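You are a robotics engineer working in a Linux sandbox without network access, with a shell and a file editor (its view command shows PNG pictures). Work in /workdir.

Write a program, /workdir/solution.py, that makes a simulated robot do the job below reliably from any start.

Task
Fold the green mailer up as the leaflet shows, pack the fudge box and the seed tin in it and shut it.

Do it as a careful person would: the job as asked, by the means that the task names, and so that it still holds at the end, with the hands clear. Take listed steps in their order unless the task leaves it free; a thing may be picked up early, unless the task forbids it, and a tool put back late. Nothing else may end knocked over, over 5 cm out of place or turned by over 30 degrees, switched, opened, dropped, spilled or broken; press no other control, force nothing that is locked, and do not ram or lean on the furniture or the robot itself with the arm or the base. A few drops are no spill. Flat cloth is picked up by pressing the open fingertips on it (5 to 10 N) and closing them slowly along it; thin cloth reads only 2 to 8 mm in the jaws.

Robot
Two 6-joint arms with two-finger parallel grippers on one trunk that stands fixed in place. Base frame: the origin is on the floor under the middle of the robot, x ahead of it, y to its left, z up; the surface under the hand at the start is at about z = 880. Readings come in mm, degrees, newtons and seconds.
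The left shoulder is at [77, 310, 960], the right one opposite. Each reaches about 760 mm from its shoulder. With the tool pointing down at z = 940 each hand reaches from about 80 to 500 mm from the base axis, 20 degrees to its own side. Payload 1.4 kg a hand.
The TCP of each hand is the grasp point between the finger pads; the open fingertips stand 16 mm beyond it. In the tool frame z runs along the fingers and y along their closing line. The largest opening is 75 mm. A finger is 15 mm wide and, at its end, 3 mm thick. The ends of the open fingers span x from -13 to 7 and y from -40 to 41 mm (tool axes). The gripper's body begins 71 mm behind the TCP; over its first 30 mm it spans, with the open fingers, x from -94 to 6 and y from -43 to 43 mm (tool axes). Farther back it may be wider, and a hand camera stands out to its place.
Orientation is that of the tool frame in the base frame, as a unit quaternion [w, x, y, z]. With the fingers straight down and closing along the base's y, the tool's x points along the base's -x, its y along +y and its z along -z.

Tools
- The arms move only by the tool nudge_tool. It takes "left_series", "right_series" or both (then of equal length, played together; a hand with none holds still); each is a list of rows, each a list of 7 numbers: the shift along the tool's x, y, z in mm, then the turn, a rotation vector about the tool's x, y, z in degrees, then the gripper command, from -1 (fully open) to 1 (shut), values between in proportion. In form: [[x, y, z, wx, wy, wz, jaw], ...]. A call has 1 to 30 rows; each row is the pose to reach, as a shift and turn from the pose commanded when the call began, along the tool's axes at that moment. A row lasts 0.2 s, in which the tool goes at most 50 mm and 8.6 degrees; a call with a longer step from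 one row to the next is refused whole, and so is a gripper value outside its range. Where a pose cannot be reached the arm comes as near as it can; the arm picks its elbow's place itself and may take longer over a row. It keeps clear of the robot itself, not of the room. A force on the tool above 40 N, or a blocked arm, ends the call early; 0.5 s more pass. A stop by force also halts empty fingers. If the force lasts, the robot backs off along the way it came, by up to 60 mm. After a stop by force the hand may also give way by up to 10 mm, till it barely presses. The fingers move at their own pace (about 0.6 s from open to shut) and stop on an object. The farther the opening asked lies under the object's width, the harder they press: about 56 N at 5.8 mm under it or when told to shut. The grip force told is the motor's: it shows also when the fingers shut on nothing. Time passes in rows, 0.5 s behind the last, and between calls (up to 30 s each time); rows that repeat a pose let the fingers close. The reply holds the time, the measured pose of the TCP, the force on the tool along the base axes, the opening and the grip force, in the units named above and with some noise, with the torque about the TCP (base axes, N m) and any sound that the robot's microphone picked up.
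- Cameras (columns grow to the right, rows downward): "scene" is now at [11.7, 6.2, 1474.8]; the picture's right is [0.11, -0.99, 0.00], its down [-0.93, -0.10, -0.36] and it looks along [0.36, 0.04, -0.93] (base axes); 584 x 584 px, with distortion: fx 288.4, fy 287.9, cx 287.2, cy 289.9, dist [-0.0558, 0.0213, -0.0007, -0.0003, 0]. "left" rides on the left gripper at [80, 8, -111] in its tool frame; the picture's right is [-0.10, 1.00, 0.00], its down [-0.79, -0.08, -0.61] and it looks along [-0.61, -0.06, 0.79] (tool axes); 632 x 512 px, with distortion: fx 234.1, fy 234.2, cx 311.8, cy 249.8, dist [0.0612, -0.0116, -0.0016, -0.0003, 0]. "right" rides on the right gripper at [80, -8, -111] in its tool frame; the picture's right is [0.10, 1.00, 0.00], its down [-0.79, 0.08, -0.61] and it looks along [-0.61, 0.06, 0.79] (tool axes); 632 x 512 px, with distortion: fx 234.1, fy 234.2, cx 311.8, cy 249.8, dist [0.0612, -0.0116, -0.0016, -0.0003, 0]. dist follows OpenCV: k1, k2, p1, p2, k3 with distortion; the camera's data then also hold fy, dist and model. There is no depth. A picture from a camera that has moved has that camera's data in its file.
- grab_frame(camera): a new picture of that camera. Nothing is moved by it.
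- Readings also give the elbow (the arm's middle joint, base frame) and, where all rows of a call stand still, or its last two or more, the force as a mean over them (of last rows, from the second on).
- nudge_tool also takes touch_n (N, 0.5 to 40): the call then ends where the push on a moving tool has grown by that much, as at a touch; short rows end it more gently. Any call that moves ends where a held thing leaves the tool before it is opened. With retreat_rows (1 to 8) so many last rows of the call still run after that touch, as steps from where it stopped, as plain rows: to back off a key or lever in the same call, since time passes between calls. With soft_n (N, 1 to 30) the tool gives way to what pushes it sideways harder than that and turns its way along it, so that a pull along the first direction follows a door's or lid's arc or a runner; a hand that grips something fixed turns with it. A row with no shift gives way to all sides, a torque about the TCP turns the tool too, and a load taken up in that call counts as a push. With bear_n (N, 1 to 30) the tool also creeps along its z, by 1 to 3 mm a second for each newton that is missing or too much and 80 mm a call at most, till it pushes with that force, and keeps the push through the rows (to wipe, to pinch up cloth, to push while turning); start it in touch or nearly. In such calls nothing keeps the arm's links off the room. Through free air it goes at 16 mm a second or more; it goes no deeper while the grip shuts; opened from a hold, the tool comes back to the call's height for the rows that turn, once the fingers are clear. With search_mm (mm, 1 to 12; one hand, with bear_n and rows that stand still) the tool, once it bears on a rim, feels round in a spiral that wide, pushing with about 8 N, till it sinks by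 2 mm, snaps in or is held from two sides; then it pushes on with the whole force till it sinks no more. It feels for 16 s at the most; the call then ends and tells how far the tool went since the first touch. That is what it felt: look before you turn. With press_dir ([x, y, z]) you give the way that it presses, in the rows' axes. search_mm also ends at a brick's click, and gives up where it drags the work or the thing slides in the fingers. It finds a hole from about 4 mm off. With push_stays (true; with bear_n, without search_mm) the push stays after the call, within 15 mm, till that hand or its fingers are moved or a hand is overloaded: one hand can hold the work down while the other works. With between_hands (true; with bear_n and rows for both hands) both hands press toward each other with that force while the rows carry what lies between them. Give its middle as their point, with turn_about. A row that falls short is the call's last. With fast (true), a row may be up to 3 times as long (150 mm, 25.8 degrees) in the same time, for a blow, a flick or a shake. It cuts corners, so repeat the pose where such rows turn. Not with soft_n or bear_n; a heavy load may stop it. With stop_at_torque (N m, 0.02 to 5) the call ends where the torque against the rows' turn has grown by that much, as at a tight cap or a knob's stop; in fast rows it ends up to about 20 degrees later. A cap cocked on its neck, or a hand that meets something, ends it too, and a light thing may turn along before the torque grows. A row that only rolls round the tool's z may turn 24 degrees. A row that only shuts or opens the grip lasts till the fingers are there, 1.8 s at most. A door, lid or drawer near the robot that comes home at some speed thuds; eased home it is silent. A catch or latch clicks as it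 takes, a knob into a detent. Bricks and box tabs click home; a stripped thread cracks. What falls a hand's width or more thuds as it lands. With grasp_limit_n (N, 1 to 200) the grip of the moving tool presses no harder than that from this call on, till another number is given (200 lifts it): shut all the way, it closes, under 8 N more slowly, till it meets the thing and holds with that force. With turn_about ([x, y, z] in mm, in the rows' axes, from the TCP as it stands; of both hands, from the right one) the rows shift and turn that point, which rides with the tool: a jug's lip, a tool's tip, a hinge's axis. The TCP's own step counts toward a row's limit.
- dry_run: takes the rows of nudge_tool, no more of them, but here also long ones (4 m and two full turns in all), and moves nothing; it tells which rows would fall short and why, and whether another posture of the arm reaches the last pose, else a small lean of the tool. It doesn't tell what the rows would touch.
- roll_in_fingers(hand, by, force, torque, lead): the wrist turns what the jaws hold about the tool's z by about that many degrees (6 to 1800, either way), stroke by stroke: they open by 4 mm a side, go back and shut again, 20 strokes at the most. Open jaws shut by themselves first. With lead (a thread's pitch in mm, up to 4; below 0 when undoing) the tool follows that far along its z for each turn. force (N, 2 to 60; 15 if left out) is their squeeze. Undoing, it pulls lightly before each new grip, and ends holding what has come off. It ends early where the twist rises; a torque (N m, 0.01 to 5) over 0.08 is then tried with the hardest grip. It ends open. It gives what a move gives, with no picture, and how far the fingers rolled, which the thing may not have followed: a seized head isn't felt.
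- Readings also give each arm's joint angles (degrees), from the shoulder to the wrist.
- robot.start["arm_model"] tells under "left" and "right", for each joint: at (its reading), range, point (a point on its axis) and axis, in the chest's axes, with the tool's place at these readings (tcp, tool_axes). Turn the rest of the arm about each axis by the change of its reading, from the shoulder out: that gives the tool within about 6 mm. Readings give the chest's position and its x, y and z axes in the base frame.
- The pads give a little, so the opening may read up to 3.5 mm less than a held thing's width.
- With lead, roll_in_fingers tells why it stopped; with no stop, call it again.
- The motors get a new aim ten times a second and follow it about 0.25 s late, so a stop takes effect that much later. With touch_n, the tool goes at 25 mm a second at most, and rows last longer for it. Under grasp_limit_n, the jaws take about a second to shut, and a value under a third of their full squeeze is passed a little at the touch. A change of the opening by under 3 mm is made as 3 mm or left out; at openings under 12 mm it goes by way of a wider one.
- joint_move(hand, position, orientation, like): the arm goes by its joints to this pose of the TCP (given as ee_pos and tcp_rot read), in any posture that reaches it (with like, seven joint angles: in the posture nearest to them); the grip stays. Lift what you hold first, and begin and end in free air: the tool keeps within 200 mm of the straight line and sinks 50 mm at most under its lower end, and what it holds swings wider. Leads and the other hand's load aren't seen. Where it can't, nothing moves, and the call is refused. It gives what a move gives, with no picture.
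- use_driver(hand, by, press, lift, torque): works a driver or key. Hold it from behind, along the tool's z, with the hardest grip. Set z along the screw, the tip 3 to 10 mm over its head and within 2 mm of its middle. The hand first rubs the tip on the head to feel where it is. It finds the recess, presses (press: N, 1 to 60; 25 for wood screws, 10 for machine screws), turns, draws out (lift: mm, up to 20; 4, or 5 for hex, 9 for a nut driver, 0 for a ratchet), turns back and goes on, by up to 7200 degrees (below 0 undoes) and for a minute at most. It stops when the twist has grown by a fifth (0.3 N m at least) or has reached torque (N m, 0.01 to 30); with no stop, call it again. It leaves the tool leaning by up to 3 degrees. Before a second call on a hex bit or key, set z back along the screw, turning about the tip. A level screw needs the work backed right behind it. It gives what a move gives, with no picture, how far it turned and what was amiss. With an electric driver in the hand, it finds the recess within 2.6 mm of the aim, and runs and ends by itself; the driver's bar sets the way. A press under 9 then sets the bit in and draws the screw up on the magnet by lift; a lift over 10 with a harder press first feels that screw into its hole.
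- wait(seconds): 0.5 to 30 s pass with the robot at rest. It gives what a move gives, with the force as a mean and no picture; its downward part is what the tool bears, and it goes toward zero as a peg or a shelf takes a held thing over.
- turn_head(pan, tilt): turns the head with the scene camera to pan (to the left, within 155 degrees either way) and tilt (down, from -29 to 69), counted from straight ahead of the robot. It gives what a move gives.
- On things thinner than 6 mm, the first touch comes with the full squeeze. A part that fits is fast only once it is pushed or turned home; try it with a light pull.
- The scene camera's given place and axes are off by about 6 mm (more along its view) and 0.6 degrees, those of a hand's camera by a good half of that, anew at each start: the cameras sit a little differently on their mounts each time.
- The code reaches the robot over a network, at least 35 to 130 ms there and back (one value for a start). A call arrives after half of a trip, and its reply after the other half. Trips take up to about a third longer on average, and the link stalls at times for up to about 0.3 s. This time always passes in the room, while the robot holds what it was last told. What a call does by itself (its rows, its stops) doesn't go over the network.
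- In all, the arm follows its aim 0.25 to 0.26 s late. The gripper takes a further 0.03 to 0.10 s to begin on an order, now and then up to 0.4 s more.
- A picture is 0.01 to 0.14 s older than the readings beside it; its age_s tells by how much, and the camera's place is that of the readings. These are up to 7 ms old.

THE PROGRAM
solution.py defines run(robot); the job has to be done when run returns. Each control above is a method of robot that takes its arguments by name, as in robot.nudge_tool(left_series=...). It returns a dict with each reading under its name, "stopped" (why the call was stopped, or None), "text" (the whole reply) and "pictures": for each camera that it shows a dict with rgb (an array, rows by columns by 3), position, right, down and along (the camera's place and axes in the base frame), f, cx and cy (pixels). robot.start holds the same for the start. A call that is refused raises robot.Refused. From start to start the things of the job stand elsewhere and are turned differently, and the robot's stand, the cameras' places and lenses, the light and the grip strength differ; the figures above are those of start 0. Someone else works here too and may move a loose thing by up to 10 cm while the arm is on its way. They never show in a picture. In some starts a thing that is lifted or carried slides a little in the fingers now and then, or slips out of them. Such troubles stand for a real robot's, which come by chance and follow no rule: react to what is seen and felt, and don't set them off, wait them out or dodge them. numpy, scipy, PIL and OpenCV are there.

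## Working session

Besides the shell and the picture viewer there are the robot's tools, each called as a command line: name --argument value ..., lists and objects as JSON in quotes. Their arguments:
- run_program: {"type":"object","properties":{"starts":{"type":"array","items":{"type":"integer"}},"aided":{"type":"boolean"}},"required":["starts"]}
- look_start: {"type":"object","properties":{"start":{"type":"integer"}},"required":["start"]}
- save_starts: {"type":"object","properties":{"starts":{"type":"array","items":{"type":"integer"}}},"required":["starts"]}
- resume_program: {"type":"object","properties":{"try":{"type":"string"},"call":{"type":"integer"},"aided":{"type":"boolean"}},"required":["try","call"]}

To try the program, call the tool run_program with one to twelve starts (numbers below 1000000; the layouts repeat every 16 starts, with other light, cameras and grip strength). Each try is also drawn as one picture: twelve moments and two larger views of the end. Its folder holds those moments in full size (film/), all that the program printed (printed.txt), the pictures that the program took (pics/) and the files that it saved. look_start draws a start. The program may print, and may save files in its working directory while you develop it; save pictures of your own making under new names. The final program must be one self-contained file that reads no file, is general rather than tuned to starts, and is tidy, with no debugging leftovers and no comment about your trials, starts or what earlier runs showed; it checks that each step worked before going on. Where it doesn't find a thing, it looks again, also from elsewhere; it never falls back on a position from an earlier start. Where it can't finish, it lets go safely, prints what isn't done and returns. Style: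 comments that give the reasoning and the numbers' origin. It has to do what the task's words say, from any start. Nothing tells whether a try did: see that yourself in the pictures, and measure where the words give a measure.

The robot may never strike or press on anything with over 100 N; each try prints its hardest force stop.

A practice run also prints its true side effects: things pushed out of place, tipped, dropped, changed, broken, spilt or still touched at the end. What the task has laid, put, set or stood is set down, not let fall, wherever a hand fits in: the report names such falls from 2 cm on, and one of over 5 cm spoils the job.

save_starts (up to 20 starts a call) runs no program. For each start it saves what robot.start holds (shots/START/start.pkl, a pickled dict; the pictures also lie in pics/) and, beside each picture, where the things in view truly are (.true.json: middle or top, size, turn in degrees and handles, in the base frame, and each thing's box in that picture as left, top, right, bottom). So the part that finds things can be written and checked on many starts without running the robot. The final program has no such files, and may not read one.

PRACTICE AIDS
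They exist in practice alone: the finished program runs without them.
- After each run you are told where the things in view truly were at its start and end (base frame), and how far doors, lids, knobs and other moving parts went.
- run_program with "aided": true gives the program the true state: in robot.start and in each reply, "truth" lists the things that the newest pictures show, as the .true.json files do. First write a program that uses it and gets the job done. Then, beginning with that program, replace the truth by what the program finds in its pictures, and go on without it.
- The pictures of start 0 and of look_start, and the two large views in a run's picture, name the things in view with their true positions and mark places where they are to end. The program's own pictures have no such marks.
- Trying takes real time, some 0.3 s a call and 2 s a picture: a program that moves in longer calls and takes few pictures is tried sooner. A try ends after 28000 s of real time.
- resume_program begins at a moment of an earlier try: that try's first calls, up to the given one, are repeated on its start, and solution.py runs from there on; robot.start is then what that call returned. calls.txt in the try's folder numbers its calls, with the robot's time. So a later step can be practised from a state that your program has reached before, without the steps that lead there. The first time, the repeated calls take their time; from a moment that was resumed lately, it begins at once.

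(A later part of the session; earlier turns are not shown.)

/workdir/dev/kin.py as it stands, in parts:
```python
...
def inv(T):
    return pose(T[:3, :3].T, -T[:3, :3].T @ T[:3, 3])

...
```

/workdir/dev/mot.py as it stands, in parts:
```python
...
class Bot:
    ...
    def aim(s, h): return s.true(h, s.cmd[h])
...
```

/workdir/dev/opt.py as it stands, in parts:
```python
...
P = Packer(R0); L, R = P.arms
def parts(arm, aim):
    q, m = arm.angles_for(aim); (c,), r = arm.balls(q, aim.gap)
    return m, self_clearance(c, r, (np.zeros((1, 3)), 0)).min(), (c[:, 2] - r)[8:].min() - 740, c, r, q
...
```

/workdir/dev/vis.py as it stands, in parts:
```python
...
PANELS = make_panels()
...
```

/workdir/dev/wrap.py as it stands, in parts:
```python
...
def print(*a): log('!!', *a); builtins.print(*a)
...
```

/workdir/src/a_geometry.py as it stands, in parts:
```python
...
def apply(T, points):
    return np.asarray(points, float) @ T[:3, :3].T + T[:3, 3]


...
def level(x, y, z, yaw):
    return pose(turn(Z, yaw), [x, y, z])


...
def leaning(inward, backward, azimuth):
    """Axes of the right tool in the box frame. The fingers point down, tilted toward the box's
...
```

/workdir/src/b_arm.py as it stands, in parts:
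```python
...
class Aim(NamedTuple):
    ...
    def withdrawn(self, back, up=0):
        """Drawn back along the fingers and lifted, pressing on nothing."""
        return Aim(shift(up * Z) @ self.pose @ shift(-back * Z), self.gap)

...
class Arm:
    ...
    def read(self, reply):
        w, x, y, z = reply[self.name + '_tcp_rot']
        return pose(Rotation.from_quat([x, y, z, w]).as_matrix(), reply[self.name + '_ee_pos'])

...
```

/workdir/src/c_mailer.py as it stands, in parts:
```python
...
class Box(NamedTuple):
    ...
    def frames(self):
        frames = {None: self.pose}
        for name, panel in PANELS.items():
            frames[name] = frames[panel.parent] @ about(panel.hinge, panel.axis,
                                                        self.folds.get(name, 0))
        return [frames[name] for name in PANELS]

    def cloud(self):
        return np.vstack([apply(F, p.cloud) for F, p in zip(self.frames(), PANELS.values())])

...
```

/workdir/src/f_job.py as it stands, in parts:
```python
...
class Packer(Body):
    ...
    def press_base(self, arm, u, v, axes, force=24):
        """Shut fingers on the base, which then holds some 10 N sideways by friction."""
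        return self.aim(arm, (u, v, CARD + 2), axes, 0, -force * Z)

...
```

```bash
cd /workdir; sed -n 280,305p src/f_job.py; cat src/d_vision.py
```

```text
                name = f'right {wall} ear'
                return self.push(arm, name, {name: angle}, (105 + radius, 86 * sign), axes, force)

            self.expect({f'{arm.name} {wall} ear': 82})
            self.move({arm: [behind(-18, radius=88), behind(-18)]
                       + [behind(angle, 1 + angle / 160) for angle in range(5, 166, 20)]},
                      step=45, swing=8, hold=7)
            self.move({arm: [behind(angle) for angle in (135, 105, 75)]
                       + [self.aim(arm, (190, -20, 45), front_axes)]}, step=45, swing=8)

    def fold_left_ears(self):
        self.hold_front(self.right, self.free_site(390, 130))
        self.fold_ears(self.left)
        self.release(self.right)

    def fold_right_ears(self):
        self.hold_front(self.left)
        self.fold_ears(self.right)
        self.release(self.left)

    def at_side(self, arm, u, z, lean, gap=0, force=(0, 0)):
        """An aim in the cross-section of a side wall, with the jaws closing in that plane. The
        gripper's body points toward the lid, so it is tilted away from it."""
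        return self.aim(arm, (u, -20, z), turn(V, lean) @ leaning(0, 18, -90), gap,
                        (force[0], 0, force[1]))

# ------------------------------------------------------------------------------------ vision

# (G - R) / (G + R + 20) is about 0.2 on the card, -0.14 on the wood and 0 on the grey robot,
# in light and in shade. An edge between card and wood is therefore never the robot's.
GREEN, WOOD = 0.08, -0.045


def camera_pose(picture):
    axes = np.array([picture['right'], picture['down'], picture['along']], float).T
    return pose(Rotation.from_matrix(axes).as_matrix(), picture['position'])


class View:
    """A picture and the pose of the camera that took it."""

    def __init__(self, picture):
        self.rgb = picture['rgb'].astype(np.float32)
        self.pose = camera_pose(picture)
        self.focal = np.array([picture['f'], picture['fy']])
        self.centre = np.array([picture['cx'], picture['cy']])
        self.lens = picture['dist']
        red, green, blue = np.moveaxis(self.rgb, 2, 0)
        self.green = gaussian_filter((green - red) / (green + red + 20), 0.6)
        # The goods are told by comparing with the wood, which takes out light and colour cast. The
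        # cream box has 2.4 times its blue (the board 1.2), the tin 1.4 to 3 times its yellowness.
        wood, yellow = self.green < WOOD, (green - blue) / (green + blue + 20)
        self.goods = {'fudge box': blue > 1.6 * np.median(blue[wood]),
                      'seed tin': (yellow > 1.3 * np.median(yellow[wood])) & (self.green < 0.03)}
        self.votes = (self.green > GREEN).astype(np.float32) - (self.green < WOOD)

    def project(self, points, camera=None):
        c = apply(inv(self.pose if camera is None else camera), points)
        depth = np.maximum(c[..., 2], 20)
        x, y = c[..., 0] / depth, c[..., 1] / depth
        k1, k2, p1, p2, k3 = self.lens
        r2 = np.minimum(x * x + y * y, 4)  # the polynomial folds back outside the picture
        radial = 1 + r2 * (k1 + r2 * (k2 + r2 * k3))
        return self.centre + self.focal * np.stack(
            [x * radial + 2 * p1 * x * y + p2 * (r2 + 2 * x * x),
             y * radial + p1 * (r2 + 2 * y * y) + 2 * p2 * x * y], -1)

    def from_above(self, image, centre, cell, count):
        """An image of this view as it falls on the level plane through centre (rows along y)."""
        steps = np.arange(-count, count + 1) * cell
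        x, y = np.meshgrid(steps, steps)
        pixels = self.project(centre + np.stack([x, y, 0 * x], -1)).astype(np.float32)
        return cv2.remap(image, pixels[..., 0], pixels[..., 1], cv2.INTER_LINEAR)

    def mask(self, box):
        mask = np.zeros(self.green.shape, np.uint8)
        for frame, panel in zip(box.frames(), PANELS.values()):
            rim = self.project(apply(frame, panel.rim))
            cv2.fillPoly(mask, [np.round(rim * 8).astype(np.int32)], 1, shift=3)
        return mask

    def agreement(self, box):
        """Green pixels less wood pixels inside the box's outline, as square mm at its distance."""
        scale = np.linalg.norm(box.pose[:3, 3] - self.pose[:3, 3]) / self.focal[0]
        return float(self.votes[self.mask(box) > 0].sum()) * scale**2

    def outline(self, box, reach):
        """Match the box's outline with steps from green to wood within reach pixels of it.
        Returns, for each match, its panel, its point on it, the pixel and the normal there."""
        rows = []
        for k, (frame, panel) in enumerate(zip(box.frames(), PANELS.values())):
            # Cut edges are brown, so the green ends at the rim of the face that the camera sees.
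            facing = np.sign(apply(inv(frame), self.pose[:3, 3])[2] - CARD / 2)
            rim = panel.rim + facing * CARD / 2 * Z
            pixel = self.project(apply(frame, rim))
            along = self.project(apply(frame, rim + panel.along)) - pixel
            normal = facing * along[:, ::-1] * [-1, 1]
            normal /= np.linalg.norm(normal, axis=1, keepdims=True) + 1e-9
            ahead = apply(inv(self.pose) @ frame, rim)[:, 2] > 40
            rows.append(np.column_stack([np.full(len(rim), k), rim, pixel, normal])[ahead])
        rows = np.vstack(rows)

        def scan(image, rows, steps, **options):
            at = rows[:, None, 4:6] + rows[:, None, 6:] * steps[:, None]
            return map_coordinates(image, [at[..., 1], at[..., 0]], **options)

        covered = scan(self.mask(box), rows, np.array([-3, 2.5, 4.5]), order=0, cval=2)
        rows = rows[(covered == [1, 0, 0]).all(1)]
        steps = np.arange(-reach - 3, reach + 3.1, 0.5)
        g = scan(self.green, rows, steps, order=1)
        is_edge = (g[:, :-12] > GREEN) & (np.minimum(g[:, 12:], g[:, 9:-3]) < WOOD)
        drop, steps = (g[:, 4:-8] - g[:, 8:-4]) * is_edge, steps[6:-6]
        best = (drop * (1 - 0.3 * np.abs(steps) / reach)).argmax(1)
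        # The middle of the drop, to a fraction of a pixel.
        weight = np.maximum(drop - drop[np.arange(len(rows)), best, None] / 2, 0)
        weight *= np.abs(steps - steps[best, None]) < 2
        found = (drop.max(1) > 0.05) & (best > 0) & (best < len(steps) - 1)
        rows, weight = rows[found], weight[found]
        pixel = rows[:, 4:6] + rows[:, 6:] * (weight @ steps / weight.sum(1))[:, None]
        return rows[:, 0].astype(int), rows[:, 1:4], pixel, rows[:, 6:]


def search(view, votes, start, faces, half, angles, cell):
    """Slide a thing from the pose start by up to half mm and turn it by each angle, for the best
    match of its faces with the votes (1 on it, -1 beside it). Returns score and pose."""
    eye, centre = view.pose[:3, 3], start[:3, 3]
    size, extra = int(1.2 * np.abs(np.vstack(faces)).max() / cell) + 8, int(half / cell)
    seen = view.from_above(votes, centre, cell, size + extra)
    best = (-1, start)
    for angle in angles:
        trial = start @ level(0, 0, 0, angle)
        shape = np.zeros((2 * size + 1,) * 2, np.uint8)
        for face in faces:
            rays = apply(trial, face) - eye
            cast = eye + rays * (centre[2] - eye[2]) / rays[:, 2:] - centre
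            cv2.fillPoly(shape, [np.round((cast[:, :2] / cell + size) * 8).astype(np.int32)], 1,
                         shift=3)
        template = 2 * shape.astype(np.float32) - cv2.dilate(shape, np.ones((11, 11)))
        scores = cv2.matchTemplate(seen, template, cv2.TM_CCORR) / np.abs(template).sum()
        _, score, _, (i, j) = cv2.minMaxLoc(scores)
        if score > best[0]:
            best = (score, shift([(i - extra) * cell, (j - extra) * cell, 0]) @ trial)
    return best


def search_box(view, box, half, angles, cell=5):
    faces = [apply(folded(name, box.folds), panel.corners) for name, panel in PANELS.items()]
    score, found = search(view, view.votes, box.pose, faces, half, angles, cell)
    return score, Box(found, box.folds)


def fit_box(views, box, slide, bends, slack, reaches=(12, 8, 5, 3, 3)):
    """Fit the box's outline to the views. slide (mm, mm, degrees), bends (degrees, by crease) and
    slack (mm, degrees) say how far box, creases and cameras may be from where they are thought
    to be. The views' poses are corrected in place. Returns the box, the number of matches and the
    covariance of the last camera's pose."""
    names = list(bends)
    spread = np.concatenate([slide, list(bends.values()), np.tile(np.repeat(slack, 3), len(views))])
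    cameras = [view.pose for view in views]
    x = np.zeros(len(spread))

    def unpack(x):
        p = x * spread
        folds = {name: box.folds.get(name, 0) + d for name, d in zip(names, p[3:])}
        nudges = p[3 + len(names):].reshape(-1, 6)
        return box.slid(*p[:3]).bent(folds), [C @ from_six(d) for C, d in zip(cameras, nudges)]

    def misses(x):
        trial, poses = unpack(x)
        frames = np.array(trial.frames())
        out = []
        for view, camera, (panel, point, pixel, normal) in zip(views, poses, matches):
            points = np.einsum('nij,nj->ni', frames[panel, :3, :3], point) + frames[panel, :3, 3]
            out.append(((view.project(points, camera) - pixel) * normal).sum(1))
        return np.concatenate(out)

    fitted = box
    for reach in reaches:
        matches = [view.outline(fitted, reach) for view in views]
        miss = misses(x)
        slopes = np.column_stack([(misses(x + 1e-3 * e) - miss) / 1e-3 for e in np.eye(len(x))])
        step = np.zeros(len(x))
        for _ in range(6):
            # Neighbouring matches err together, so each counts as good to 1.5 pixels only.
            weight = 1 / (1 + ((miss + slopes @ step) / (reach / 4))**2) / 1.5**2
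            information = (slopes.T * weight) @ slopes + np.eye(len(x))
            step = -np.linalg.solve(information, (slopes.T * weight) @ miss + x)
        x += step
        fitted, poses = unpack(x)
        for view, camera in zip(views, poses):
            view.pose = camera
    covariance = np.linalg.inv(information) * np.outer(spread, spread)
    return fitted, int((np.abs(misses(x)) < 1.5).sum()), covariance[-6:, -6:]


def track(views, box, expected):
    """The box as the views (the scene's first) show it now. expected names the creases that were
    worked on, with the angle that each should have."""
    def agreement(trial):
        return sum(view.agreement(trial) for view in views)

    before, box = box, box.bent(expected)
    # It normally moves by a few mm, but someone may have pushed it by up to 100 mm.
    here = search_box(views[0], box, 5, [0])[0]
    score, found = search_box(views[0], box, 120, np.arange(-24, 25, 4))
    if score > here + 0.06:
        box = found
    for name, goal in expected.items():
        # Try every angle that the crease can have been left at; where the pictures are silent,
        # 3 square mm a degree decide for the expected one.
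        low, high = sorted([before.folds.get(name, 0), goal])
        angles = np.arange(low - 6, high + 19, 4)
        scores = [agreement(box.bent({name: a})) - 3 * abs(a - goal) for a in angles]
        box = box.bent({name: angles[np.argmax(scores)]})
    bends = {name: 8 if name in expected else 2.5 for name in PANELS if name != 'base'}
    return fit_box(views, box, (8, 8, 3), bends, (1, 0.15))[0]


GOODS = {'fudge box': np.array([105, 50, 20]), 'seed tin': np.array([80, 52, 19])}
BOARD = 9  # height of the board that the goods lie on


def find_good(view, name, near, half):
    """The pose of a good's middle, at the height of the pose near and within half mm of it."""
    own = view.goods[name].astype(np.uint8)
    # The print on the lids is some 4 mm wide; fill it in.
    blot = int(6 * view.focal[0] / np.linalg.norm(near[:3, 3] - view.pose[:3, 3])) // 2 * 2 + 3
    votes = 2 * cv2.morphologyEx(own, cv2.MORPH_CLOSE, np.ones((blot, blot))).astype(np.float32) - 1
    face = [GOODS[name] * [(.5, .5, 0), (-.5, .5, 0), (-.5, -.5, 0), (.5, -.5, 0)]]
    rough = search(view, votes, near, face, half, np.arange(-90, 90, 10), 4)[1]
    score, found = search(view, votes, rough, face, 9, np.arange(-9, 10, 1.5), 1.5)
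    return found if score > 0.5 else None


class Table:
    """Where the table top is bare or lies under the mailer, as the scene camera shows it."""

    CELL, COUNT = 4, 180

    def __init__(self, view, box):
        self.centre = box.pose[:3, 3]
        wood = (view.green < WOOD) & ~np.any(list(view.goods.values()), axis=0)
        bare = view.from_above(wood | view.mask(box), self.centre, self.CELL, self.COUNT)
        # Knots in the wood and blurred edges are narrower than any thing.
        bare = cv2.morphologyEx(bare, cv2.MORPH_CLOSE, np.ones((5, 5)))
        self.map = cv2.distanceTransform(bare, cv2.DIST_L2, 5) * self.CELL

    def room(self, points):
        """The least distance from these points to another thing or to the table's edge."""
        cells = (points - self.centre)[:, 1::-1] / self.CELL + self.COUNT
        return map_coordinates(self.map, cells.T, order=1).min()


FINGERTIPS = np.array([[5.9, -39.4, 15], [5.9, 39.4, 15]])  # the open tips as the camera sees them


def find_fingertips(views, mount):
    """Pixels of the two tips: what stays grey in all views while the table behind it changes."""
    colour = np.mean([np.abs(view.rgb[..., 1] - view.rgb[..., 0]) for view in views], 0)
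    tips = []
    for guess in views[0].project(FINGERTIPS, mount):
        left, top = np.round(guess).astype(int) - 16
        patch = cv2.resize(colour[top:top + 33, left:left + 33], None, fx=4, fy=4)
        grey = patch < np.percentile(patch, [5, 70]).mean()
        labels = cv2.connectedComponents(grey.astype(np.uint8))[1]
        ys, xs = np.nonzero(labels == np.bincount(labels[grey]).argmax())
        tips.append([left + (xs[ys < ys.min() + 8].mean() + 0.5) / 4 - 0.5,
                     top + ys.min() / 4 - 0.5])
    return np.array(tips)


def calibrate(shots, box):
    """Find each arm's errors from its camera's views of the flat blank and of its own fingertips.
    shots maps an arm to its views. Returns the blank as both arms together place it."""
    sightings, tips = [], {}
    for arm, views in shots.items():
        tips[arm] = find_fingertips(views, arm.mount)
        for view in views:
            read = view.pose
            found = search_box(view, box, 70, np.arange(-8, 9, 2), cell=4)[1]
            view.pose = box.pose @ inv(found.pose) @ read
            _, count, covariance = fit_box([view], box, (0, 0, 0), {}, (15, 4), (14, 8, 4, 3, 3))
            if count > 90:
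                # No arm model is better than about 0.5 mm and 0.1 degrees.
                covariance += np.diag(np.repeat([0.5, 0.1], 3)**2)
                weight = np.linalg.cholesky(np.linalg.inv(covariance)).T
                sightings.append((arm, read, inv(view.pose) @ box.pose, weight))
        if sum(sighting[0] is arm for sighting in sightings) < 2:
            raise Trouble(f'the {arm.name} camera does not see the blank well enough')

    def misses(x):
        out = [x]
        for arm, errors in zip(shots, x[4:].reshape(-1, 15)):
            arm.errors = errors * arm.SPREAD
            seen = shots[arm][0].project(FINGERTIPS, arm.mount @ from_six(arm.errors[9:]))
            out.append((seen - tips[arm]).ravel() / 0.5)
        for arm, read, blank_in_camera, weight in sightings:
            out.append(weight @ to_six(blank_in_camera @ inv(blank(x)) @ arm.true_camera(read)))
        return np.concatenate(out)

    def blank(x):
        return box.pose @ level(*x[:4] * [30, 30, 30, 5])

    x = least_squares(misses, np.zeros(4 + 15 * len(shots)), loss='soft_l1', f_scale=2).x
    misses(x)  # leaves the best errors in the arms
    return Box(blank(x), {})
```

```bash
cd /workdir/dev; cat fake.py opt.py o1.py core.py mk.py wrap.py lg
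```

```text
"""Reach check: the job on a perfect kinematic robot.  fake.py [-v] starts..."""
exec(open('core.py').read())
import sys, traceback
from multiprocessing import Pool
LOUD = '-v' in sys.argv
def things(st):
    tr = json.load(open(glob.glob(f'/workdir/shots/{st}/pics/*scene.true.json')[0])); tr = tr if isinstance(tr, list) else tr['things']; return {t['name']: t for t in tr}
class Robot:
    class Refused(Exception): pass
    def __init__(s, st): s.start = start_of(st); s.t = 0
    def nudge_tool(s, fast=False, grasp_limit_n=None, **k):
        for name, rows in k.items():
            P = [np.eye(4)] + [from_six(np.array(r[:6])) for r in rows]
            worst = np.max([apart(A, B) for A, B in zip(P, P[1:])], 0) / (3 if fast else 1)
            if (worst > [50, 8.6]).any() or max(abs(r[6]) for r in rows) > 1: OUT.append(f'   ROW TOO LONG {caller()} {worst} {max(abs(r[6]) for r in rows)}')
        s.t += len(rows) * .2 + .6
        return dict(s.start, stopped=None, text='', left_width=5, right_width=5)
    def joint_move(s, **k): return dict(s.start)
def caller():
    f = sys._getframe(1); chain = []
    while f and f.f_code.co_name != 'one':
        if f.f_code.co_name not in ('play', 'move', 'step', '<lambda>', 'nudge_tool'): chain.append(f'{f.f_code.co_name}:{f.f_lineno}')
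        f = f.f_back
    return '<'.join(chain[:2])
class Fake(Packer):
    def look(s): s.seen = s.box.folds
    def view(s, arm=None): return None
    def width(s, arm): return 50 if arm.aim.gap == 0 and 'pack' in caller() else max(arm.aim.gap, 2)
    def find(s, name): return s.goods[name]
    def play(s, rows, **o):
        n = max(map(len, rows.values())); res = []
        for k in range(n):
            st = {a: rows[a][min(k, len(rows[a]) - 1)] if a in rows else a.aim for a in s.arms}; B = {}; r = {}
            for a, aim in st.items(): q, m = a.angles_for(aim); (c,), rad = a.balls(q, aim.gap); B[a] = (c, rad); r[a.name[0] + 'joint'] = m; r[a.name[0] + 'table'] = (c[:, 2] - rad)[8:].min() - 740
            for a in rows: r[a.name[0] + 'plate'] = self_clearance(*B[a], (np.zeros((1, 3)), 0)).min()
            r['arms'] = (np.linalg.norm(B[s.left][0][:, None] - B[s.right][0], axis=2) - B[s.left][1][:, None] - B[s.right][1]).min() - 38
            res.append({k: v for k, v in r.items() if k == 'arms' or k[0] in [a.name[0] for a in rows]})
        low = {k: round(min(r[k] for r in res)) for k in res[0]}; low = {k: v for k, v in low.items() if v < LIMIT}
        if low: OUT.append(f'   {caller()} {low}')
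        return super().play(rows, **o)
    def free_site(s, *a, **k):
        site = super().free_site(*a, **k); OUT.append(f'   site {site[:2, 3]} {yaw_of(site):.0f}'); return site
LIMIT = 8 if LOUD else 2
def one(st):
    global OUT, find_good
    OUT = [f'#### {st}']; T = things(st); p = Fake(Robot(st)); m = T['green mailer']; t0 = time.time()
    p.goods = {n: level(*T[n]['centre'], T[n]['yaw']) for n in GOODS}; find_good = lambda v, n, near, half: p.goods[n]
    blank = Box(level(*m['centre'][:2], 740, m['yaw']), {})
    fs = sorted(glob.glob(f'/workdir/runs/047_start{st}/pics/*scene.png')); v = View(pic(fs[1]) if fs else start_of(st)['pictures']['scene'])
    v.pose = blank.pose @ inv(search_box(v, blank, 40, np.arange(-4, 5), 3)[1].pose) @ v.pose
    p.table = Table(v, blank)
    if st in (14, 15): p.table.map[:] = 50
    try:
        for a in p.arms: p.park(a)
        p.box = blank
        if '-c' in sys.argv:
            for a in p.arms:
                for aim in p.viewpoints(a): p.travel(a, aim)
                p.park(a)
        for what, action, done in p.steps():
            action()
            for a in p.arms: p.watch(a)
            if LOUD: OUT.append(f'  {what} t={p.robot.t:.0f}')
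    except Exception as e: OUT.append(f'   FAILED {e!r} {[f"{f.name}:{f.lineno}" for f in traceback.extract_tb(e.__traceback__)][1:]}')
    OUT[0] += f' t={p.robot.t:.0f} cpu={time.time() - t0:.0f}'
    return '\n'.join(OUT)
if __name__ == '__main__':
    with Pool(os.cpu_count()) as pool:
        for o in pool.imap(one, [int(a) for a in sys.argv[1:] if a[0] != '-']): print(o)
exec(open('core.py').read())
class R0: start = start_of(0)
P = Packer(R0); L, R = P.arms
def parts(arm, aim):
    q, m = arm.angles_for(aim); (c,), r = arm.balls(q, aim.gap)
    return m, self_clearance(c, r, (np.zeros((1, 3)), 0)).min(), (c[:, 2] - r)[8:].min() - 740, c, r, q
def to_box(arm, aim, box, first=8):
    c, r = parts(arm, aim)[3:5]
    return (cKDTree(box.cloud()).query(c[first:])[0] - r[first:]).min()
exec(open('opt.py').read())
sites = [level(x, y, 740, a) for x, y, a in ((355,130,-90), (335,180,-90), (335,200,-95), (355,175,-85))]
res = []
for lu, lv, az in product((45, 52, 60), (0, 15, 30, 45), range(-180, 180, 15)):
    ax = leaning(lu, lv, az); w = []
    for S in sites:
        b = Box(S, {})
        for tip in ((185, 213, 45), (178, 213, 6), (128, 213, 6)): w.append(parts(L, b.aim(L, tip, ax))[:3])
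    w = np.min(w, 0); res.append((w.min(), lu, lv, az, w))
for r in sorted(res, key=lambda r: -r[0])[:25]: print(*r[1:])
print(parts(L, Box(sites[0], {}).aim(L, (185, 213, 45), turn(V, 52) @ leaning(0, 12, -90)))[5])
print('arc')
for o in [(55, 15, -45), (52, 15, -30), (52, 15, -15), (52, 30, -30), (52, 15, 0), (52, 0, -30), (52, 25, -15)]:
    out = []
    for ang in (0, 20, 60, 90, 125):
        w = []
        for S in sites:
            P.box = Box(S, {'front': 85, 'back': ang, 'lid': ang / 10, 'left wing': min(ang, 40)}); aim = P.push(L, 'lid', {}, (128 - 28 * min(ang / 40, 1), 210), leaning(*o), 1.5)
            w.append([*parts(L, aim)[:3], to_box(L, aim, P.box)])
        out.append(np.min(w, 0).round().astype(int))
    print(o, *out)
import glob, json, pickle, time, os
from PIL import Image
for f in sorted(glob.glob('/workdir/src/[a-z]_*.py')): exec(compile(open(f).read(), f, 'exec'))
np.set_printoptions(precision=1, suppress=True, linewidth=220)
def pic(path):
    d = json.load(open(path[:-4] + '.json')); d['rgb'] = np.array(Image.open(path).convert('RGB')); return d
def start_of(st): return pickle.load(open(f'/workdir/shots/{st}/start.pkl', 'rb'))
NAMES = {'front wall': 'front', 'back wall': 'back', 'lid': 'lid', 'tuck flap': 'flap'}
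for w in ('left', 'right'):
    NAMES.update({f'{w} {k}': f'{w} {k}' for k in ('front ear', 'back ear', 'outer wall', 'wall top', 'inner wall')}); NAMES[f'{w} lid wing'] = f'{w} wing'
def overlay(view, box, path=None):
    im = cv2.resize(view.rgb.astype(np.uint8), None, fx=2, fy=2, interpolation=cv2.INTER_CUBIC)
    for F, p in zip(box.frames(), PANELS.values()):
        cv2.polylines(im, [np.round((view.project(apply(F, p.rim)) * 2 + .5) * 8).astype(np.int32)], True, (255, 255, 255), 1, cv2.LINE_AA, 3)
    for q in view.outline(box, 3)[2]: cv2.circle(im, tuple(np.round(q * 2 + .5).astype(int).tolist()), 2, (255, 0, 255), -1)
    if path: Image.fromarray(im).save(path)
    return im
"""mk.py final | mk.py LAST [try:step ...]"""
import sys, glob, pickle, zlib, base64
src = ''.join(open(f).read() + '\n' for f in sorted(glob.glob('/workdir/src/[a-z]_*.py')))
import re
src = re.sub(r'\n{4,}', '\n\n\n', src).rstrip() + '\n'
if sys.argv[1] != 'final':
    states = []
    for a in sys.argv[2:]:
        t, k = a.split(':'); d = pickle.load(open(f'/workdir/runs/{t}/state.pkl', 'rb'))[int(k)]; states.append(d); print(t, 'call', d['n'])
    blob = base64.b64encode(zlib.compress(pickle.dumps(states))).decode() if states else ''
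    src += open('/workdir/dev/wrap.py').read() + f'\nLAST = {int(sys.argv[1])}\nSTATES = {blob!r}\n'
compile(src, 's', 'exec'); open('/workdir/solution.py', 'w').write(src)

# ======================================================================== development wrapper
import builtins, pickle, sys, time, zlib, base64, traceback
np.set_printoptions(precision=1, suppress=True, linewidth=250)
NAMES = {'front wall': 'front', 'back wall': 'back', 'lid': 'lid', 'tuck flap': 'flap'}
for _w in ('left', 'right'):
    NAMES.update({f'{_w} {k}': f'{_w} {k}' for k in ('front ear', 'back ear', 'outer wall', 'wall top', 'inner wall')}); NAMES[f'{_w} lid wing'] = f'{_w} wing'
SHORT = {n: ''.join(w[0] for w in n.split()).upper() if ' ' in n else n[:2].upper() for n in PANELS}
def log(*a):
    with open('log.txt', 'a') as f: builtins.print(*a, file=f)
def print(*a): log('!!', *a); builtins.print(*a)
def ints(v): return '[' + ' '.join(str(int(round(x))) for x in v) + ']'

class Spy:
    def __init__(s, robot):
        s.robot, s.start, s.Refused, s.n, s.p = robot, robot.start, robot.Refused, 0, None
        s.ang, s.shown, s.things, s.t, s.pending = {}, {}, {}, robot.start['t'], None; s.note(robot.start)
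    def note(s, r):
        s.t = r.get('t', s.t); s.fresh = set()
        for t in r.get('truth', []):
            s.things[t['name']] = t
            if 'now' in t and t['name'][13:] in NAMES: s.ang[NAMES[t['name'][13:]]] = t['now']; s.fresh.add(NAMES[t['name'][13:]])
    def flush(s):
        if not s.pending: return
        (n, where, r, hands), s.pending = s.pending, None; p = s.p; Mi = inv(p.box.pose); out = f'[{n} {r["t"]:.0f}] {where}'
        for arm in p.arms:
            if arm.name in hands:
                at = apply(Mi @ arm.true_pose(arm.read(r)), TIP * Z)
                out += f" {arm.name[0]}{ints(at)} d{ints(apply(Mi @ arm.aim.pose, TIP * Z) - at)} F{ints(Mi[:3, :3] @ r[arm.name + '_force'])} w{r[arm.name + '_width']:.1f}"
        m = s.things.get('green mailer')
        if m: out += f" M{ints(m['centre'])}{m['yaw']:.0f}" + (f"/{m['tilt']}" if m.get('tilt') else '')
        for k, a in s.ang.items():
            if abs(a - s.shown.get(k, 0)) > 1.5: out += f' {SHORT[k]}={a:.0f}'; s.shown[k] = a
        log(out)
        extra = [l for l in r['text'].split('\n') if not l.startswith(('t:', 'left_', 'right_', 'chest', 'head', 'truth')) and 'joints allow' not in l]
        if extra: log('   >>', ' | '.join(extra)[:330])
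    def __getattr__(s, name):
        def call(**k):
            s.flush(); f = sys._getframe(1); chain = []
            while f and f.f_code.co_name != 'run':
                if f.f_code.co_name not in ('play', 'move', 'step', '<lambda>', 'call'): chain.append(f'{f.f_code.co_name}:{f.f_lineno}' if not chain else f.f_code.co_name)
                f = f.f_back
            try: r = getattr(s.robot, name)(**k)
            except s.Refused as e: log('   REFUSED', name, chain, e); raise
            finally: s.n += 1
            s.note(r)
            if name != 'grab_frame': s.pending = (s.n, '<'.join(chain[:2]), r, [h for h in ('left', 'right') if h + '_series' in k or k.get('hand') == h])
            return r
        return call

class Dev(Packer):
    def picture(s, camera):
        v = super().picture(camera); v.tag = (s.robot.n, camera); return v
    def view(s, arm=None):
        v = super().view(arm); s.taken.append((v.tag, v.pose.copy())); return v
    def look(s):
        s.taken = []; before, seen = s.box, s.seen; t0 = time.time(); super().look(); r = s.robot; m = r.things.get('green mailer')
        where = sys._getframe(1).f_code.co_name; out = f'   look {r.n} {where} moved{to_six(inv(before.pose) @ s.box.pose)[[0, 1, 5]]}'
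        if m: out += f" err{to_six(inv(level(*m['centre'][:2], 740, m['yaw'])) @ s.box.pose)[[0, 1, 5]]}"
        for k in PANELS:
            if before.folds.get(k, 0) != seen.get(k, 0) or (m and abs(s.fold(k) - r.ang.get(k, 0)) > 5): out += f' {SHORT[k]}={s.fold(k):.0f}/{r.ang.get(k, 0):.0f}'
        log(out + f' {time.time() - t0:.0f}s')
        s.looks.append(dict(n=r.n, where=where, views=s.taken, pose=before.pose, folds=before.folds, seen=seen, truth=dict(r.ang), M=m, out=tuple(s.box), things={k: r.things.get(k) for k in GOODS}))
        pickle.dump(s.looks, open('looks.pkl', 'wb'))
    def save(s, k):
        d = dict(k=k, n=s.robot.n, arms=[dict(errors=a.errors, command=a.command, mount=a.mount, aim=tuple(a.aim), adrift=a.adrift) for a in s.arms], box=tuple(s.box), ang=dict(s.robot.ang),
                 rest={n: v for n, v in s.__dict__.items() if n not in ('robot', 'reply', 'left', 'right', 'arms', 'box', 'table', 'looks', 'states', 'taken')}, table=(s.table.centre, np.clip(s.table.map, 0, 60).astype(np.uint8)), t=s.robot.t)
        s.states[k] = d; pickle.dump(s.states, open('state.pkl', 'wb'))
    def load(s, d):
        for a, e in zip(s.arms, d['arms']): a.__dict__.update(e); a.aim = Aim(*e['aim'])
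        s.box = Box(*d['box']); s.__dict__.update(d['rest']); s.table = Table.__new__(Table); s.table.centre, s.table.map = d['table'][0], d['table'][1].astype(np.float32)
        s.robot.n = d['n']; s.robot.ang = {**d['ang'], **s.robot.ang}; s.robot.shown = dict(s.robot.ang)

def run(robot):
    spy = Spy(robot); first = 0
    if STATES:
        states = pickle.loads(zlib.decompress(base64.b64decode(STATES)))
        d = min(states, key=lambda d: np.abs(d['arms'][0]['command'][:3, 3] - robot.start['left_ee_pos']).sum() + abs(d['t'] - robot.start['t']) * 10)
        spy.start = dict(robot.start, pictures={h: dict(right=U, down=V, along=Z, position=Z) for h in ('left', 'right')})
    p = spy.p = Dev(spy); p.looks, p.states, p.taken = [], {}, []
    try:
        if STATES: p.load(d); first = d['k']
        else:
            p.get_ready(); spy.flush(); m = spy.things.get('green mailer')
            log('CAL', [a.errors for a in p.arms], to_six(p.scene_error), m and to_six(inv(level(*m['centre'][:2], 740, m['yaw'])) @ p.box.pose))
        for k, step in enumerate(p.steps()):
            if first <= k <= LAST:
                spy.flush(); log(f'== {k} {step[0]} from call {spy.n} t={spy.t:.0f}'); p.save(k); p.step(*step)
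        spy.flush(); log(f'== {LAST + 1} end from call {spy.n} t={spy.t:.0f}'); p.save(LAST + 1)
    except Exception as e:
        spy.flush(); log('FAILED', traceback.format_exc().splitlines()[-1], [f'{f.name}:{f.lineno}' for f in traceback.extract_tb(e.__traceback__)][1:])
#!/bin/bash
d=${1:-$(ls -d /workdir/runs/* | tail -1)}; echo $d; cat $d/log.txt | sed -E 's/ [A-Z]+=-?[01]\.[0-9]//g' | sed -E "s/ [LR](BE|FE|OW)=(89|90)\.[0-9]//g; s/ [LR]IW=(9[7-9]|100)\.[0-9]//g; s/ [LR]WT=(79|8[0-2])\.[0-9]//g" | cut -c1-300
```

```bash
cd /workdir/dev; cat steps.py | cut -c1-260; ls old; grep -l "back" old/*.py | head -30
```

```text
PINCH = (28, 3, 180); SPOT = [75, -68, 30]
def pinch(b, h, M, other={}):
    H = Side(h, M)
    swing(b, **{h: (H([105, -71, 88], PINCH), J(40))}, **other)
    b.go(**{h: [H(SPOT, PINCH), H(SPOT, PINCH, w=0)]}, step=25, hold=2); b.say('pinched', M, [h])
EARS = {('left', 1): (30, 22, -15), ('left', -1): (35, 0, -15), ('right', 1): (45, 25, 150), ('right', -1): (40, 0, 195)}
def ear_pose(H, sg, th, wall, r=50, off=7, F=0.):
    d = np.array([cosd(th), -sg * sind(th), 0]); n = np.array([sind(th), sg * cosd(th), 0]); T = about([0, sg * 66.5, 1.5], U, sg * (wall - 90))
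    return H(apply(T, np.array([105, sg * 66.5, 20]) + r * d + off * n), EARS[H.h, sg], -F * T[:3, :3] @ n)
def ears(b, h, M, hold=7, bw=73):
    H = Side(h, M)
    swing(b, **{h: (H([215, 30, 50], EARS[h, 1]), 1)})
    for sg in (1, -1):
        E = lambda t, *a, **k: ear_pose(H, sg, t, bw if sg > 0 else 88, *a, **k)
        b.go(**{h: [E(-18, 88), E(-18)] + [E(t, F=1 + t / 160) for t in range(5, 166, 20)]}, step=45, turn=8, hold=hold); b.say('ear', M, [h])
        b.go(**{h: [E(t) for t in (135, 105, 75)] + [H([190, -20, 45], EARS[h, -1])]}, step=45, turn=8); b.say('released', M, [h])
def ear_grip(h, M, wall, ear, r=44, up=0., lean=38, out=0.):
    c = 'L' if h == 'left' else 'R'; s = -SIDE[h]; F = frames({'back': wall, 'back ear ' + c: ear})['back ear ' + c]
    R = tool([-s * sind(lean), -cosd(lean), 0], np.array([s, 0, 0.]))
    return M @ pose(np.eye(3), [0, 0, 1.45]) @ F @ back(ftip(R, [s * (105 + r), 66.5 + 44, out]), up)
class Wall:
    def __init__(s, h, M): s.H = Side(h, M)
    def one(s, c, lam, F=(0, 0), w=0.): return s.H([c[0], -15, c[1]], rotv(V, -lam) @ orient(0, 12, -90), [F[0], 0, F[1]], w=w)
    def jaws(s, I, O, F):
        I, O = np.array(I, float), np.array(O, float)
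        return s.one((I + O) / 2, np.degrees(np.arctan2(I[1] - O[1], O[0] - I[0])), F, np.linalg.norm(I - O))
def raise_side(b, h, M, roll=7, z=6, press=8, lean=10):
    W = Wall(h, M); o = OTHER[h]
    A = b.at(o); A[2, 3] += 1; A0 = A; A = M @ about([0, -66.5, 1.5], U, lean) @ inv(M) @ A
    swing(b, **{h: W.one((268, z + 30), 52)})
    b.go(**{h: [W.one((265, z), 52)], o: [M @ about([108 * SIDE[h], 0, 0], V, roll * SIDE[h]) @ inv(M) @ A]}, step=30, hold=1); b.say('rolled', M)
    b.go(**{h: [W.one((222, z), 52)]})
    arc = lambda t, r=112: (108.4 + r * cosd(t) + 4 * sind(t), 1.5 + r * sind(t) - 4 * cosd(t))
    b.go(**{o: [loaded(o, A, [0, 0, -press], A[:3, 3])], h: [W.one(arc(t), 52 - max(t - 70, 0) / 4, (-sind(t), cosd(t))) for t in (12 + z / 3, 28, 42, 56, 70, 85, 98)]}, step=30); b.say('side up', M, [h])
    b.go(**{h: [W.jaws((73, 100), (118, 56), (-1.5, -1))], o: [loaded(o, M @ about([0, -66.5, 1.5], U, -0.4 * lean) @ inv(M) @ A0, [0, 0, -5], A[:3, 3])]}, step=12); b.say('half', M, [h])
def roll_over(b, h, M):
    W = Wall(h, M)
    b.go(**{h: [W.jaws(I, O, F) for I, O, F in (((58, 76), (111, 43), (0, -2)), ((55, 58), (111, 33), (0, -2)))]}, step=16); b.say('over', M, [h])
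    b.go(**{h: [W.jaws(I, O, F) for I, O, F in (((57, 38), (111, 22), (0, -1)), ((72, 17), (111, 13), (0, 0)))] + [W.one((99, 10), -2, w=30)]}, step=16, hold=1); b.say('down', M, [h])
    b.go(**{h: [W.one((102, 10), 0, w=0)]}, hold=3); b.say('squeezed', M, [h])
    b.go(**{h: [W.one((105, 11), 0, w=0)] * 2 + [W.one((105, 9), 0, (0, -11), w=0)]}, step=6, hold=1, grasp_limit_n=7); b.say('pressed', M, [h])
    b.go(**{h: [W.one((105, 8), 0, w=30), W.one((105, 25), 0, w=30)]}, step=10, hold=1, grasp_limit_n=200); b.say('opened', M, [h])
def lift(T, d): return pose(np.eye(3), [0, 0, d]) @ T
def pack(b, h, M, name, u):
    t = b.truth[name]; R = orient(0, 28, -90); load = [(x, 0, 12 - 0.5 * x, 32) for x in (-30, 0, 30)]
    G = max((flat_pose(*t['centre'][:2], t['yaw'] + f - 90, t['foot_top_z'][0]) @ ftip(R, [0, 0, 5]) for f in (0, 180)), key=lambda T: ik(h, T)[1])
    travel(b, h, (back(G, 40, 30), -1)); b.snap(h)
    b.go(**{h: [lift(G, 25), G]}, step=25, hold=1); b.say('at item', hands=[h]); print('   wanted', apply(G, [0, 0, 16]))
    b.go(**{h: [(G, 1)]}, grasp_limit_n=9); b.say('gripped', hands=[h]); print(b.r[h + '_finger_force'])
    b.go(**{h: [lift(G, 60)]}, step=30); b.snap(h)
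    G = M @ ftip(R, [u, 2, 3 + 6])
    travel(b, h, lift(G, 75), load); b.snap(h)
    b.go(**{h: [lift(G, 15), lift(G, -1)]}, step=20, hold=1); b.say('set', M, [h])
    b.go(**{h: [(lift(G, -1), J(63))] * 2}, grasp_limit_n=200)
    b.go(**{h: [back(G, 20, 50)]}, step=30); b.snap(h); b.say('packed', M, [h]); print(apply(inv(mailer(b)), b.truth[name]['centre']), b.truth[name]['yaw'], b.truth[name]['tilt'])
def onlid(a, s, d, lid=0): return apply(frames({'back': 89, 'lid': lid})['lid'], [-a, 131.5 + s, d]) * [-1, 1, 1] + [0, 0, 1.45]
def onflap(a, lid, flap, d, off): return apply(frames({'back': 89, 'lid': lid, 'flap': flap})['flap'], [a, 261.5 + d, -off]) + [0, 0, 1.45]
def pinch_flap(b, h, M):
    H = Side(h, M); G = H(onflap(60, 0, 0, 25, 0), (50, 0, 0))
    travel(b, h, (back(G, 60), J(50))); b.go(**{h: [G, (G, 1)]}, step=25, hold=2); b.say('flap pinched', M, [h])
FORK = {'right': (75, 30, 190), 'left': (55, 10, 0)}
def fork(b, h, M):
    H = Side(h, M); o = FORK[h]; G = lambda a, d, w=62: H(onlid(a, 62, d), o, w=w)
    travel(b, h, G(175, -48))
    b.go(**{h: [G(140, -48), G(130, -10), G(100, 8)]}, step=18); b.say('wing 90', M, [h])
    b.go(**{h: [G(68, 8)]}, step=12); b.say('wing 135', M, [h])
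    b.go(**{h: [G(68, 2, 0)]}, hold=3); b.say('wing flat', M, [h])
def straddle(H, lid, flap, lu, r=40, az=180):
    A, B = onlid(0, 130 - r, -1.5, lid), onflap(0, lid, flap, r, 1.5)
    return H((A + B) / 2, rotv(U, lid + flap / 2 - 90) @ orient(lu, 0, az), w=np.linalg.norm(A - B))
def on_lid(H, lid, lv, lu, w, s=90, off=0, F=None, az=180):
    return H(onlid(0, s, -1.5 - off, lid) - w / 2 * np.array([0, cosd(lv), sind(lv)]), rotv(U, lv) @ orient(lu, 0, az), F, w=w)
def on_corner(H, lid, flap, lu, w, off=0, F=None, d=14):
    lv = 15 - lid / 4
    return H(onflap(0, lid, flap, d, 1.5) + [0, w / 2 * cosd(lv), off + w / 2 * sind(lv)], rotv(U, lv) @ orient(lu, 0, 180), F, w=w)
c1.py
c2.py
c3.py
c4.py
c5.py
c6.py
c7.py
c8.py
c9.py
e1.py
e10.py
e11.py
e12.py
e13.py
e14.py
e15.py
e16.py
e17.py
e18.py
e19.py
e2.py
e20.py
e21.py
e22.py
e23.py
e24.py
e25.py
e26.py
e27.py
e28.py
e29.py
e3.py
e30.py
e31.py
e32.py
e33.py
e34.py
e35.py
e36.py
e37.py
e4.py
e5.py
e6.py
e7.py
e8.py
e9.py
mk.py
p1.py
p10.py
p11.py
p12.py
p13.py
p14.py
p2.py
p3.py
p4.py
p5.py
p6.py
p7.py
p8.py
p9.py
t1.py
t2.py
t3.py
t4.py
t5.py
t6.py
t7.py
old/c3.py
old/e11.py
old/e16.py
old/e17.py
old/e18.py
old/e19.py
old/e20.py
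old/e21.py
old/e22.py
old/e24.py
old/e26.py
old/e29.py
old/e30.py
old/e32.py
old/e33.py
old/e35.py
old/p1.py
old/p10.py
old/p12.py
old/p13.py
old/p2.py
old/p3.py
old/p4.py
old/p5.py
old/p6.py
old/p7.py
old/p8.py
old/p9.py
old/t4.py
old/t5.py
```

```bash
cd /workdir/dev; for f in e16 e17 e18 e19; do echo "--- $f"; cut -c1-330 old/$f.py; done; grep -n "def orient" -A6 *.py | head -12
```

```text
--- e16

def run(robot):
    b = Bot(robot); M = mailer(b); W = Frame(M)
    def fork(a, l, phi, off=0., w=25, u=-122): return M @ frames({'back': a, 'lid': l, 'wing L': w})['wing L'] @ ftip(tool([cosd(phi), sind(phi), 0], -V), [u, 212, off])
    roll = M @ about([108, 0, 0], V, 8) @ inv(M); A = b.at('right')
    entry = M @ ftip(rotv(V, 33) @ tool([cosd(15), sind(15), 0], -V), [-122, 212, 32])
    back = lambda T, d, up=0: pose(np.eye(3), [0, 0, up]) @ T @ pose(np.eye(3), [0, 0, -d])
    swing(b, left=(back(entry, 55, -15), J(40)))
    b.go(right=[roll @ A]); b.say('rolled', M); b.snap('left')
    b.go(left=[entry]); b.say('in', M, ['left'])
    zh = [0, -0.1, -1]
    b.go(right=[A], hold=1); b.go(right=[(A, J(35))], hold=1); b.say('unrolled', M)
    b.go(right=[W('right', [10, -35, 20], zh, U, 17.5), W('right', [10, -35, 1], zh, U, 17.5, F=[0, 0, -22])], left=[(entry, J(30))]); b.say('hold', M)
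    b.snap('left')
    for a, l, phi in ((15, 8, 15), (28, 13, 8), (40, 15, -8), (52, 17, -22), (62, 19, -28)):
        b.go(left=[push('left', fork(a, l, phi, 13), 1.3 * (M[:3, :3] @ [0, -sind(a + l), cosd(a + l)]))], step=30); b.say(f'arc {a}', M, ['left'])
    b.go(left=[(fork(62, 19, -28), 1)], hold=1); b.say('pinched', M, ['left']); b.snap('left')
    for a, l, F in ((80, 10, [0, -2, 0]), (100, -5, [0, -4, -1]), (120, -25, [0, -3, -4]), (138, -45, [0, -2, -6])):
        b.go(left=[push('left', fork(a, l, -28), M[:3, :3] @ F)], step=15); b.say(f'drive {a}', M)
    b.snap('left', 'scene')
--- e17

def run(robot):
    b = Bot(robot); M = mailer(b); W = Frame(M)
    def fork(a, l, phi, off=0., w=25, u=-122): return M @ frames({'back': a, 'lid': l, 'wing L': w})['wing L'] @ ftip(tool([cosd(phi), sind(phi), 0], -V), [u, 212, off])
    zh = [-0.35, -0.08, -1]
    b.go(right=[W('right', [20, -35, 20], zh, U, -17.5), W('right', [20, -35, 1], zh, U, -17.5, F=[0, 0, -22])], left=[(b.aim('left'), J(30))]); b.say('hold', M)
    b.snap('left')
    for a, l, phi in ((15, 8, 15), (28, 13, 8), (40, 15, -8), (52, 17, -22), (62, 19, -28)):
        b.go(left=[push('left', fork(a, l, phi, 13), 1.3 * (M[:3, :3] @ [0, -sind(a + l), cosd(a + l)]))], step=30); b.say(f'arc {a}', M, ['left'])
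    b.go(left=[(fork(62, 19, -28), 1)], hold=1); b.say('pinched', M, ['left']); b.snap('left')
    for a, l, F in ((80, 10, [0, -2, 0]), (100, -5, [0, -4, -1]), (120, -25, [0, -3, -4]), (138, -45, [0, -2, -6])):
        b.go(left=[push('left', fork(a, l, -28), M[:3, :3] @ F)], step=15); b.say(f'drive {a}', M)
    b.snap('left', 'scene')
--- e18

def run(robot):
    b = Bot(robot); M = mailer(b); W = Frame(M)
    def fork(a, l, phi, off=0., w=25, u=-122): return M @ frames({'back': a, 'lid': l, 'wing L': w})['wing L'] @ ftip(tool([cosd(phi), sind(phi), 0], -V), [u, 212, off])
    for a, l, F in ((95, -15, [0, -6, 0]), (100, -30, [0, -7, -2]), (120, -50, [0, -6, -6]), (138, -65, [0, -4, -10])):
        b.go(left=[push('left', fork(a, l, -28), M[:3, :3] @ F)], step=15); b.say(f'drive {a} {l}', M); print(b.r['left_ft_torque'], rvec(inv(b.aim('left'))[:3,:3] @ b.at('left')[:3,:3]))
    b.snap('left')
    b.call('wait', seconds=4); b.say('held', M, ['left'])
    b.go(left=[fork(110, -40, -28), fork(85, -20, -28)], step=15); b.say('back', M, ['left'])
    b.go(left=[(fork(85, -20, -28), -1)], hold=2); b.say('open', M, ['left'])
    b.snap('left')
--- e19

def run(robot):
    b = Bot(robot); M = mailer(b); L = lambda *a, **k: P('left', M, *a, **k); R = lambda *a, **k: P('right', M, *a, **k)
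    ol, oh = (55, 15, -45), (-30, 10, -105)
    def lid(a, l, u=-100, off=-7, F=0): return L(apply(frames({'back': a, 'lid': l})['lid'], [u, 205, off]), ol, F * np.array([0, -sind(a + l), cosd(a + l)]))
    b.go(left=[lid(70, 5, -185), lid(35, 0, -185, -25), lid(35, 0, -110, -20)], step=30); b.say('under', M, ['left'])
    for a, l in ((55, 6), (80, 8), (100, 11), (120, 13), (130, 14), (138, 15)):
        b.go(left=[lid(a, l, F=1.5)], step=30); b.say(f'arc {a}', M, ['left'])
    b.snap('left'); b.call('wait', seconds=4); b.say('held', M)
    b.go(left=[lid(a, 5) for a in (120, 100, 80, 55)], step=20); b.say('back', M, ['left']); b.snap('left')
lab.py:30:def orient(lu, lv, az):
lab.py-31-    """tool pointing along (tan lu, tan lv, -1), its x towards the azimuth az (0: +u, 90: +v) before the lean"""
lab.py-32-    z = unit([np.tan(np.radians(lu)), np.tan(np.radians(lv)), -1]); ax = np.cross(-Z, z)
lab.py-33-    R = rotv(ax, np.degrees(np.arccos(-z[2]))) if np.linalg.norm(ax) > 1e-9 else np.eye(3)
lab.py-34-    return R @ tool(-Z, np.array([cosd(az), sind(az), 0]))
lab.py-35-def P(h, M, p, o, F=None, y=0., w=None):
lab.py-36-    T = M @ ftip(orient(*o), p, y)
```

```bash
cd /workdir/dev; export OMP_NUM_THREADS=1 OPENBLAS_NUM_THREADS=1; cat > o2.py <<'E'
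exec(open('opt.py').read())
sites = [level(x, y, 740, a) for x, y, a in ((355,130,-90), (335,180,-90), (335,200,-95), (355,175,-85))]
I = np.eye(4)
trees = [cKDTree(Box(I, {'front': 85, 'back': a, 'lid': a / 10}).cloud()) for a in (0, 60, 90, 110, 125, 132)]
def nobase(a):
    b = Box(I, {'front': 85, 'back': a, 'lid': a / 10}); return cKDTree(np.vstack([apply(F, p.cloud) for (n, p), F in zip(PANELS.items(), b.frames()) if n != 'base']))
trees = [nobase(a) for a in (60, 90, 110, 125, 132)]
res = []
for u, v, lu, lv, az in product((30, 60, 85), (-42, -30), (20, 35, 50), (0, 12, 25), range(-180, 180, 30)):
    ax = leaning(lu, lv, az); w = []
    for S in sites:
        P.box = Box(S, {'front': 85}); aim = P.press_base(R, u, v, ax)
        m, pl, tb, c, r, q = parts(R, aim); m2 = parts(R, aim.withdrawn(85))[0]
        cb = apply(inv(S), c); room = min((t.query(cb)[0] - r).min() for t in trees)
        w.append([min(m, m2), pl, tb, room])
    w = np.min(w, 0); res.append((min(w[0] / 2, w[1], w[2], w[3]), u, v, lu, lv, az, w))
for r in sorted(res, key=lambda r: -r[0])[:25]: print(*r[1:])
E
python3 o2.py
```

```text
85 -42 35 12 -30 [-4.4 -3.3  2.7 -9.3]
85 -30 35 12 -60 [ 27.8  -6.   17.7 -10.2]
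85 -42 35 0 -60 [ 27.9  -5.   11.6 -10.5]
85 -42 35 0 90 [-16.   -2.6  24.6 -10.7]
85 -42 35 0 -30 [ -2.9  19.6   1.9 -10.8]
85 -30 20 12 120 [ 22.7  -9.3  45.6 -11. ]
60 -42 35 0 -60 [ 26.   -2.    9.7 -11.5]
85 -30 35 0 -60 [ 29.3   5.   11.2 -11.6]
85 -42 35 12 -60 [ 26.5 -11.5  18.3 -11.8]
85 -30 20 25 -30 [ -8.6  -8.4  31.1 -11.8]
85 -30 20 12 -30 [ -3.4   4.6  38.1 -11.9]
85 -30 35 25 -30 [ -4.5  -9.2   0.5 -11.9]
85 -42 20 12 150 [ 53.5  -3.   52.8 -12. ]
85 -30 35 0 120 [ 14.4  17.8  33.5 -12. ]
60 -30 35 25 -30 [ -6.1  -6.3  -1.  -12.1]
85 -42 20 0 -30 [ -2.1  21.9  38.4 -12.1]
85 -42 35 12 150 [ 37.7  -7.4  36.5 -12.1]
85 -42 50 0 150 [ 33.3   0.7  -5.6 -12.2]
85 -30 35 0 -30 [ -1.5  31.1   1.4 -12.2]
85 -30 50 0 150 [ 36.   10.3  -6.2 -12.3]
85 -42 50 25 -120 [ 24.4  -5.   -5.6 -12.3]
60 -42 35 0 -30 [ -4.8  22.3  -0.  -12.6]
60 -42 35 12 150 [ 42.3  -4.9  34.8 -12.6]
85 -42 50 12 -180 [ 28.9  -3.3  -8.2 -12.7]
60 -42 50 12 -90 [ 37.   26.4  -4.3 -12.7]
```

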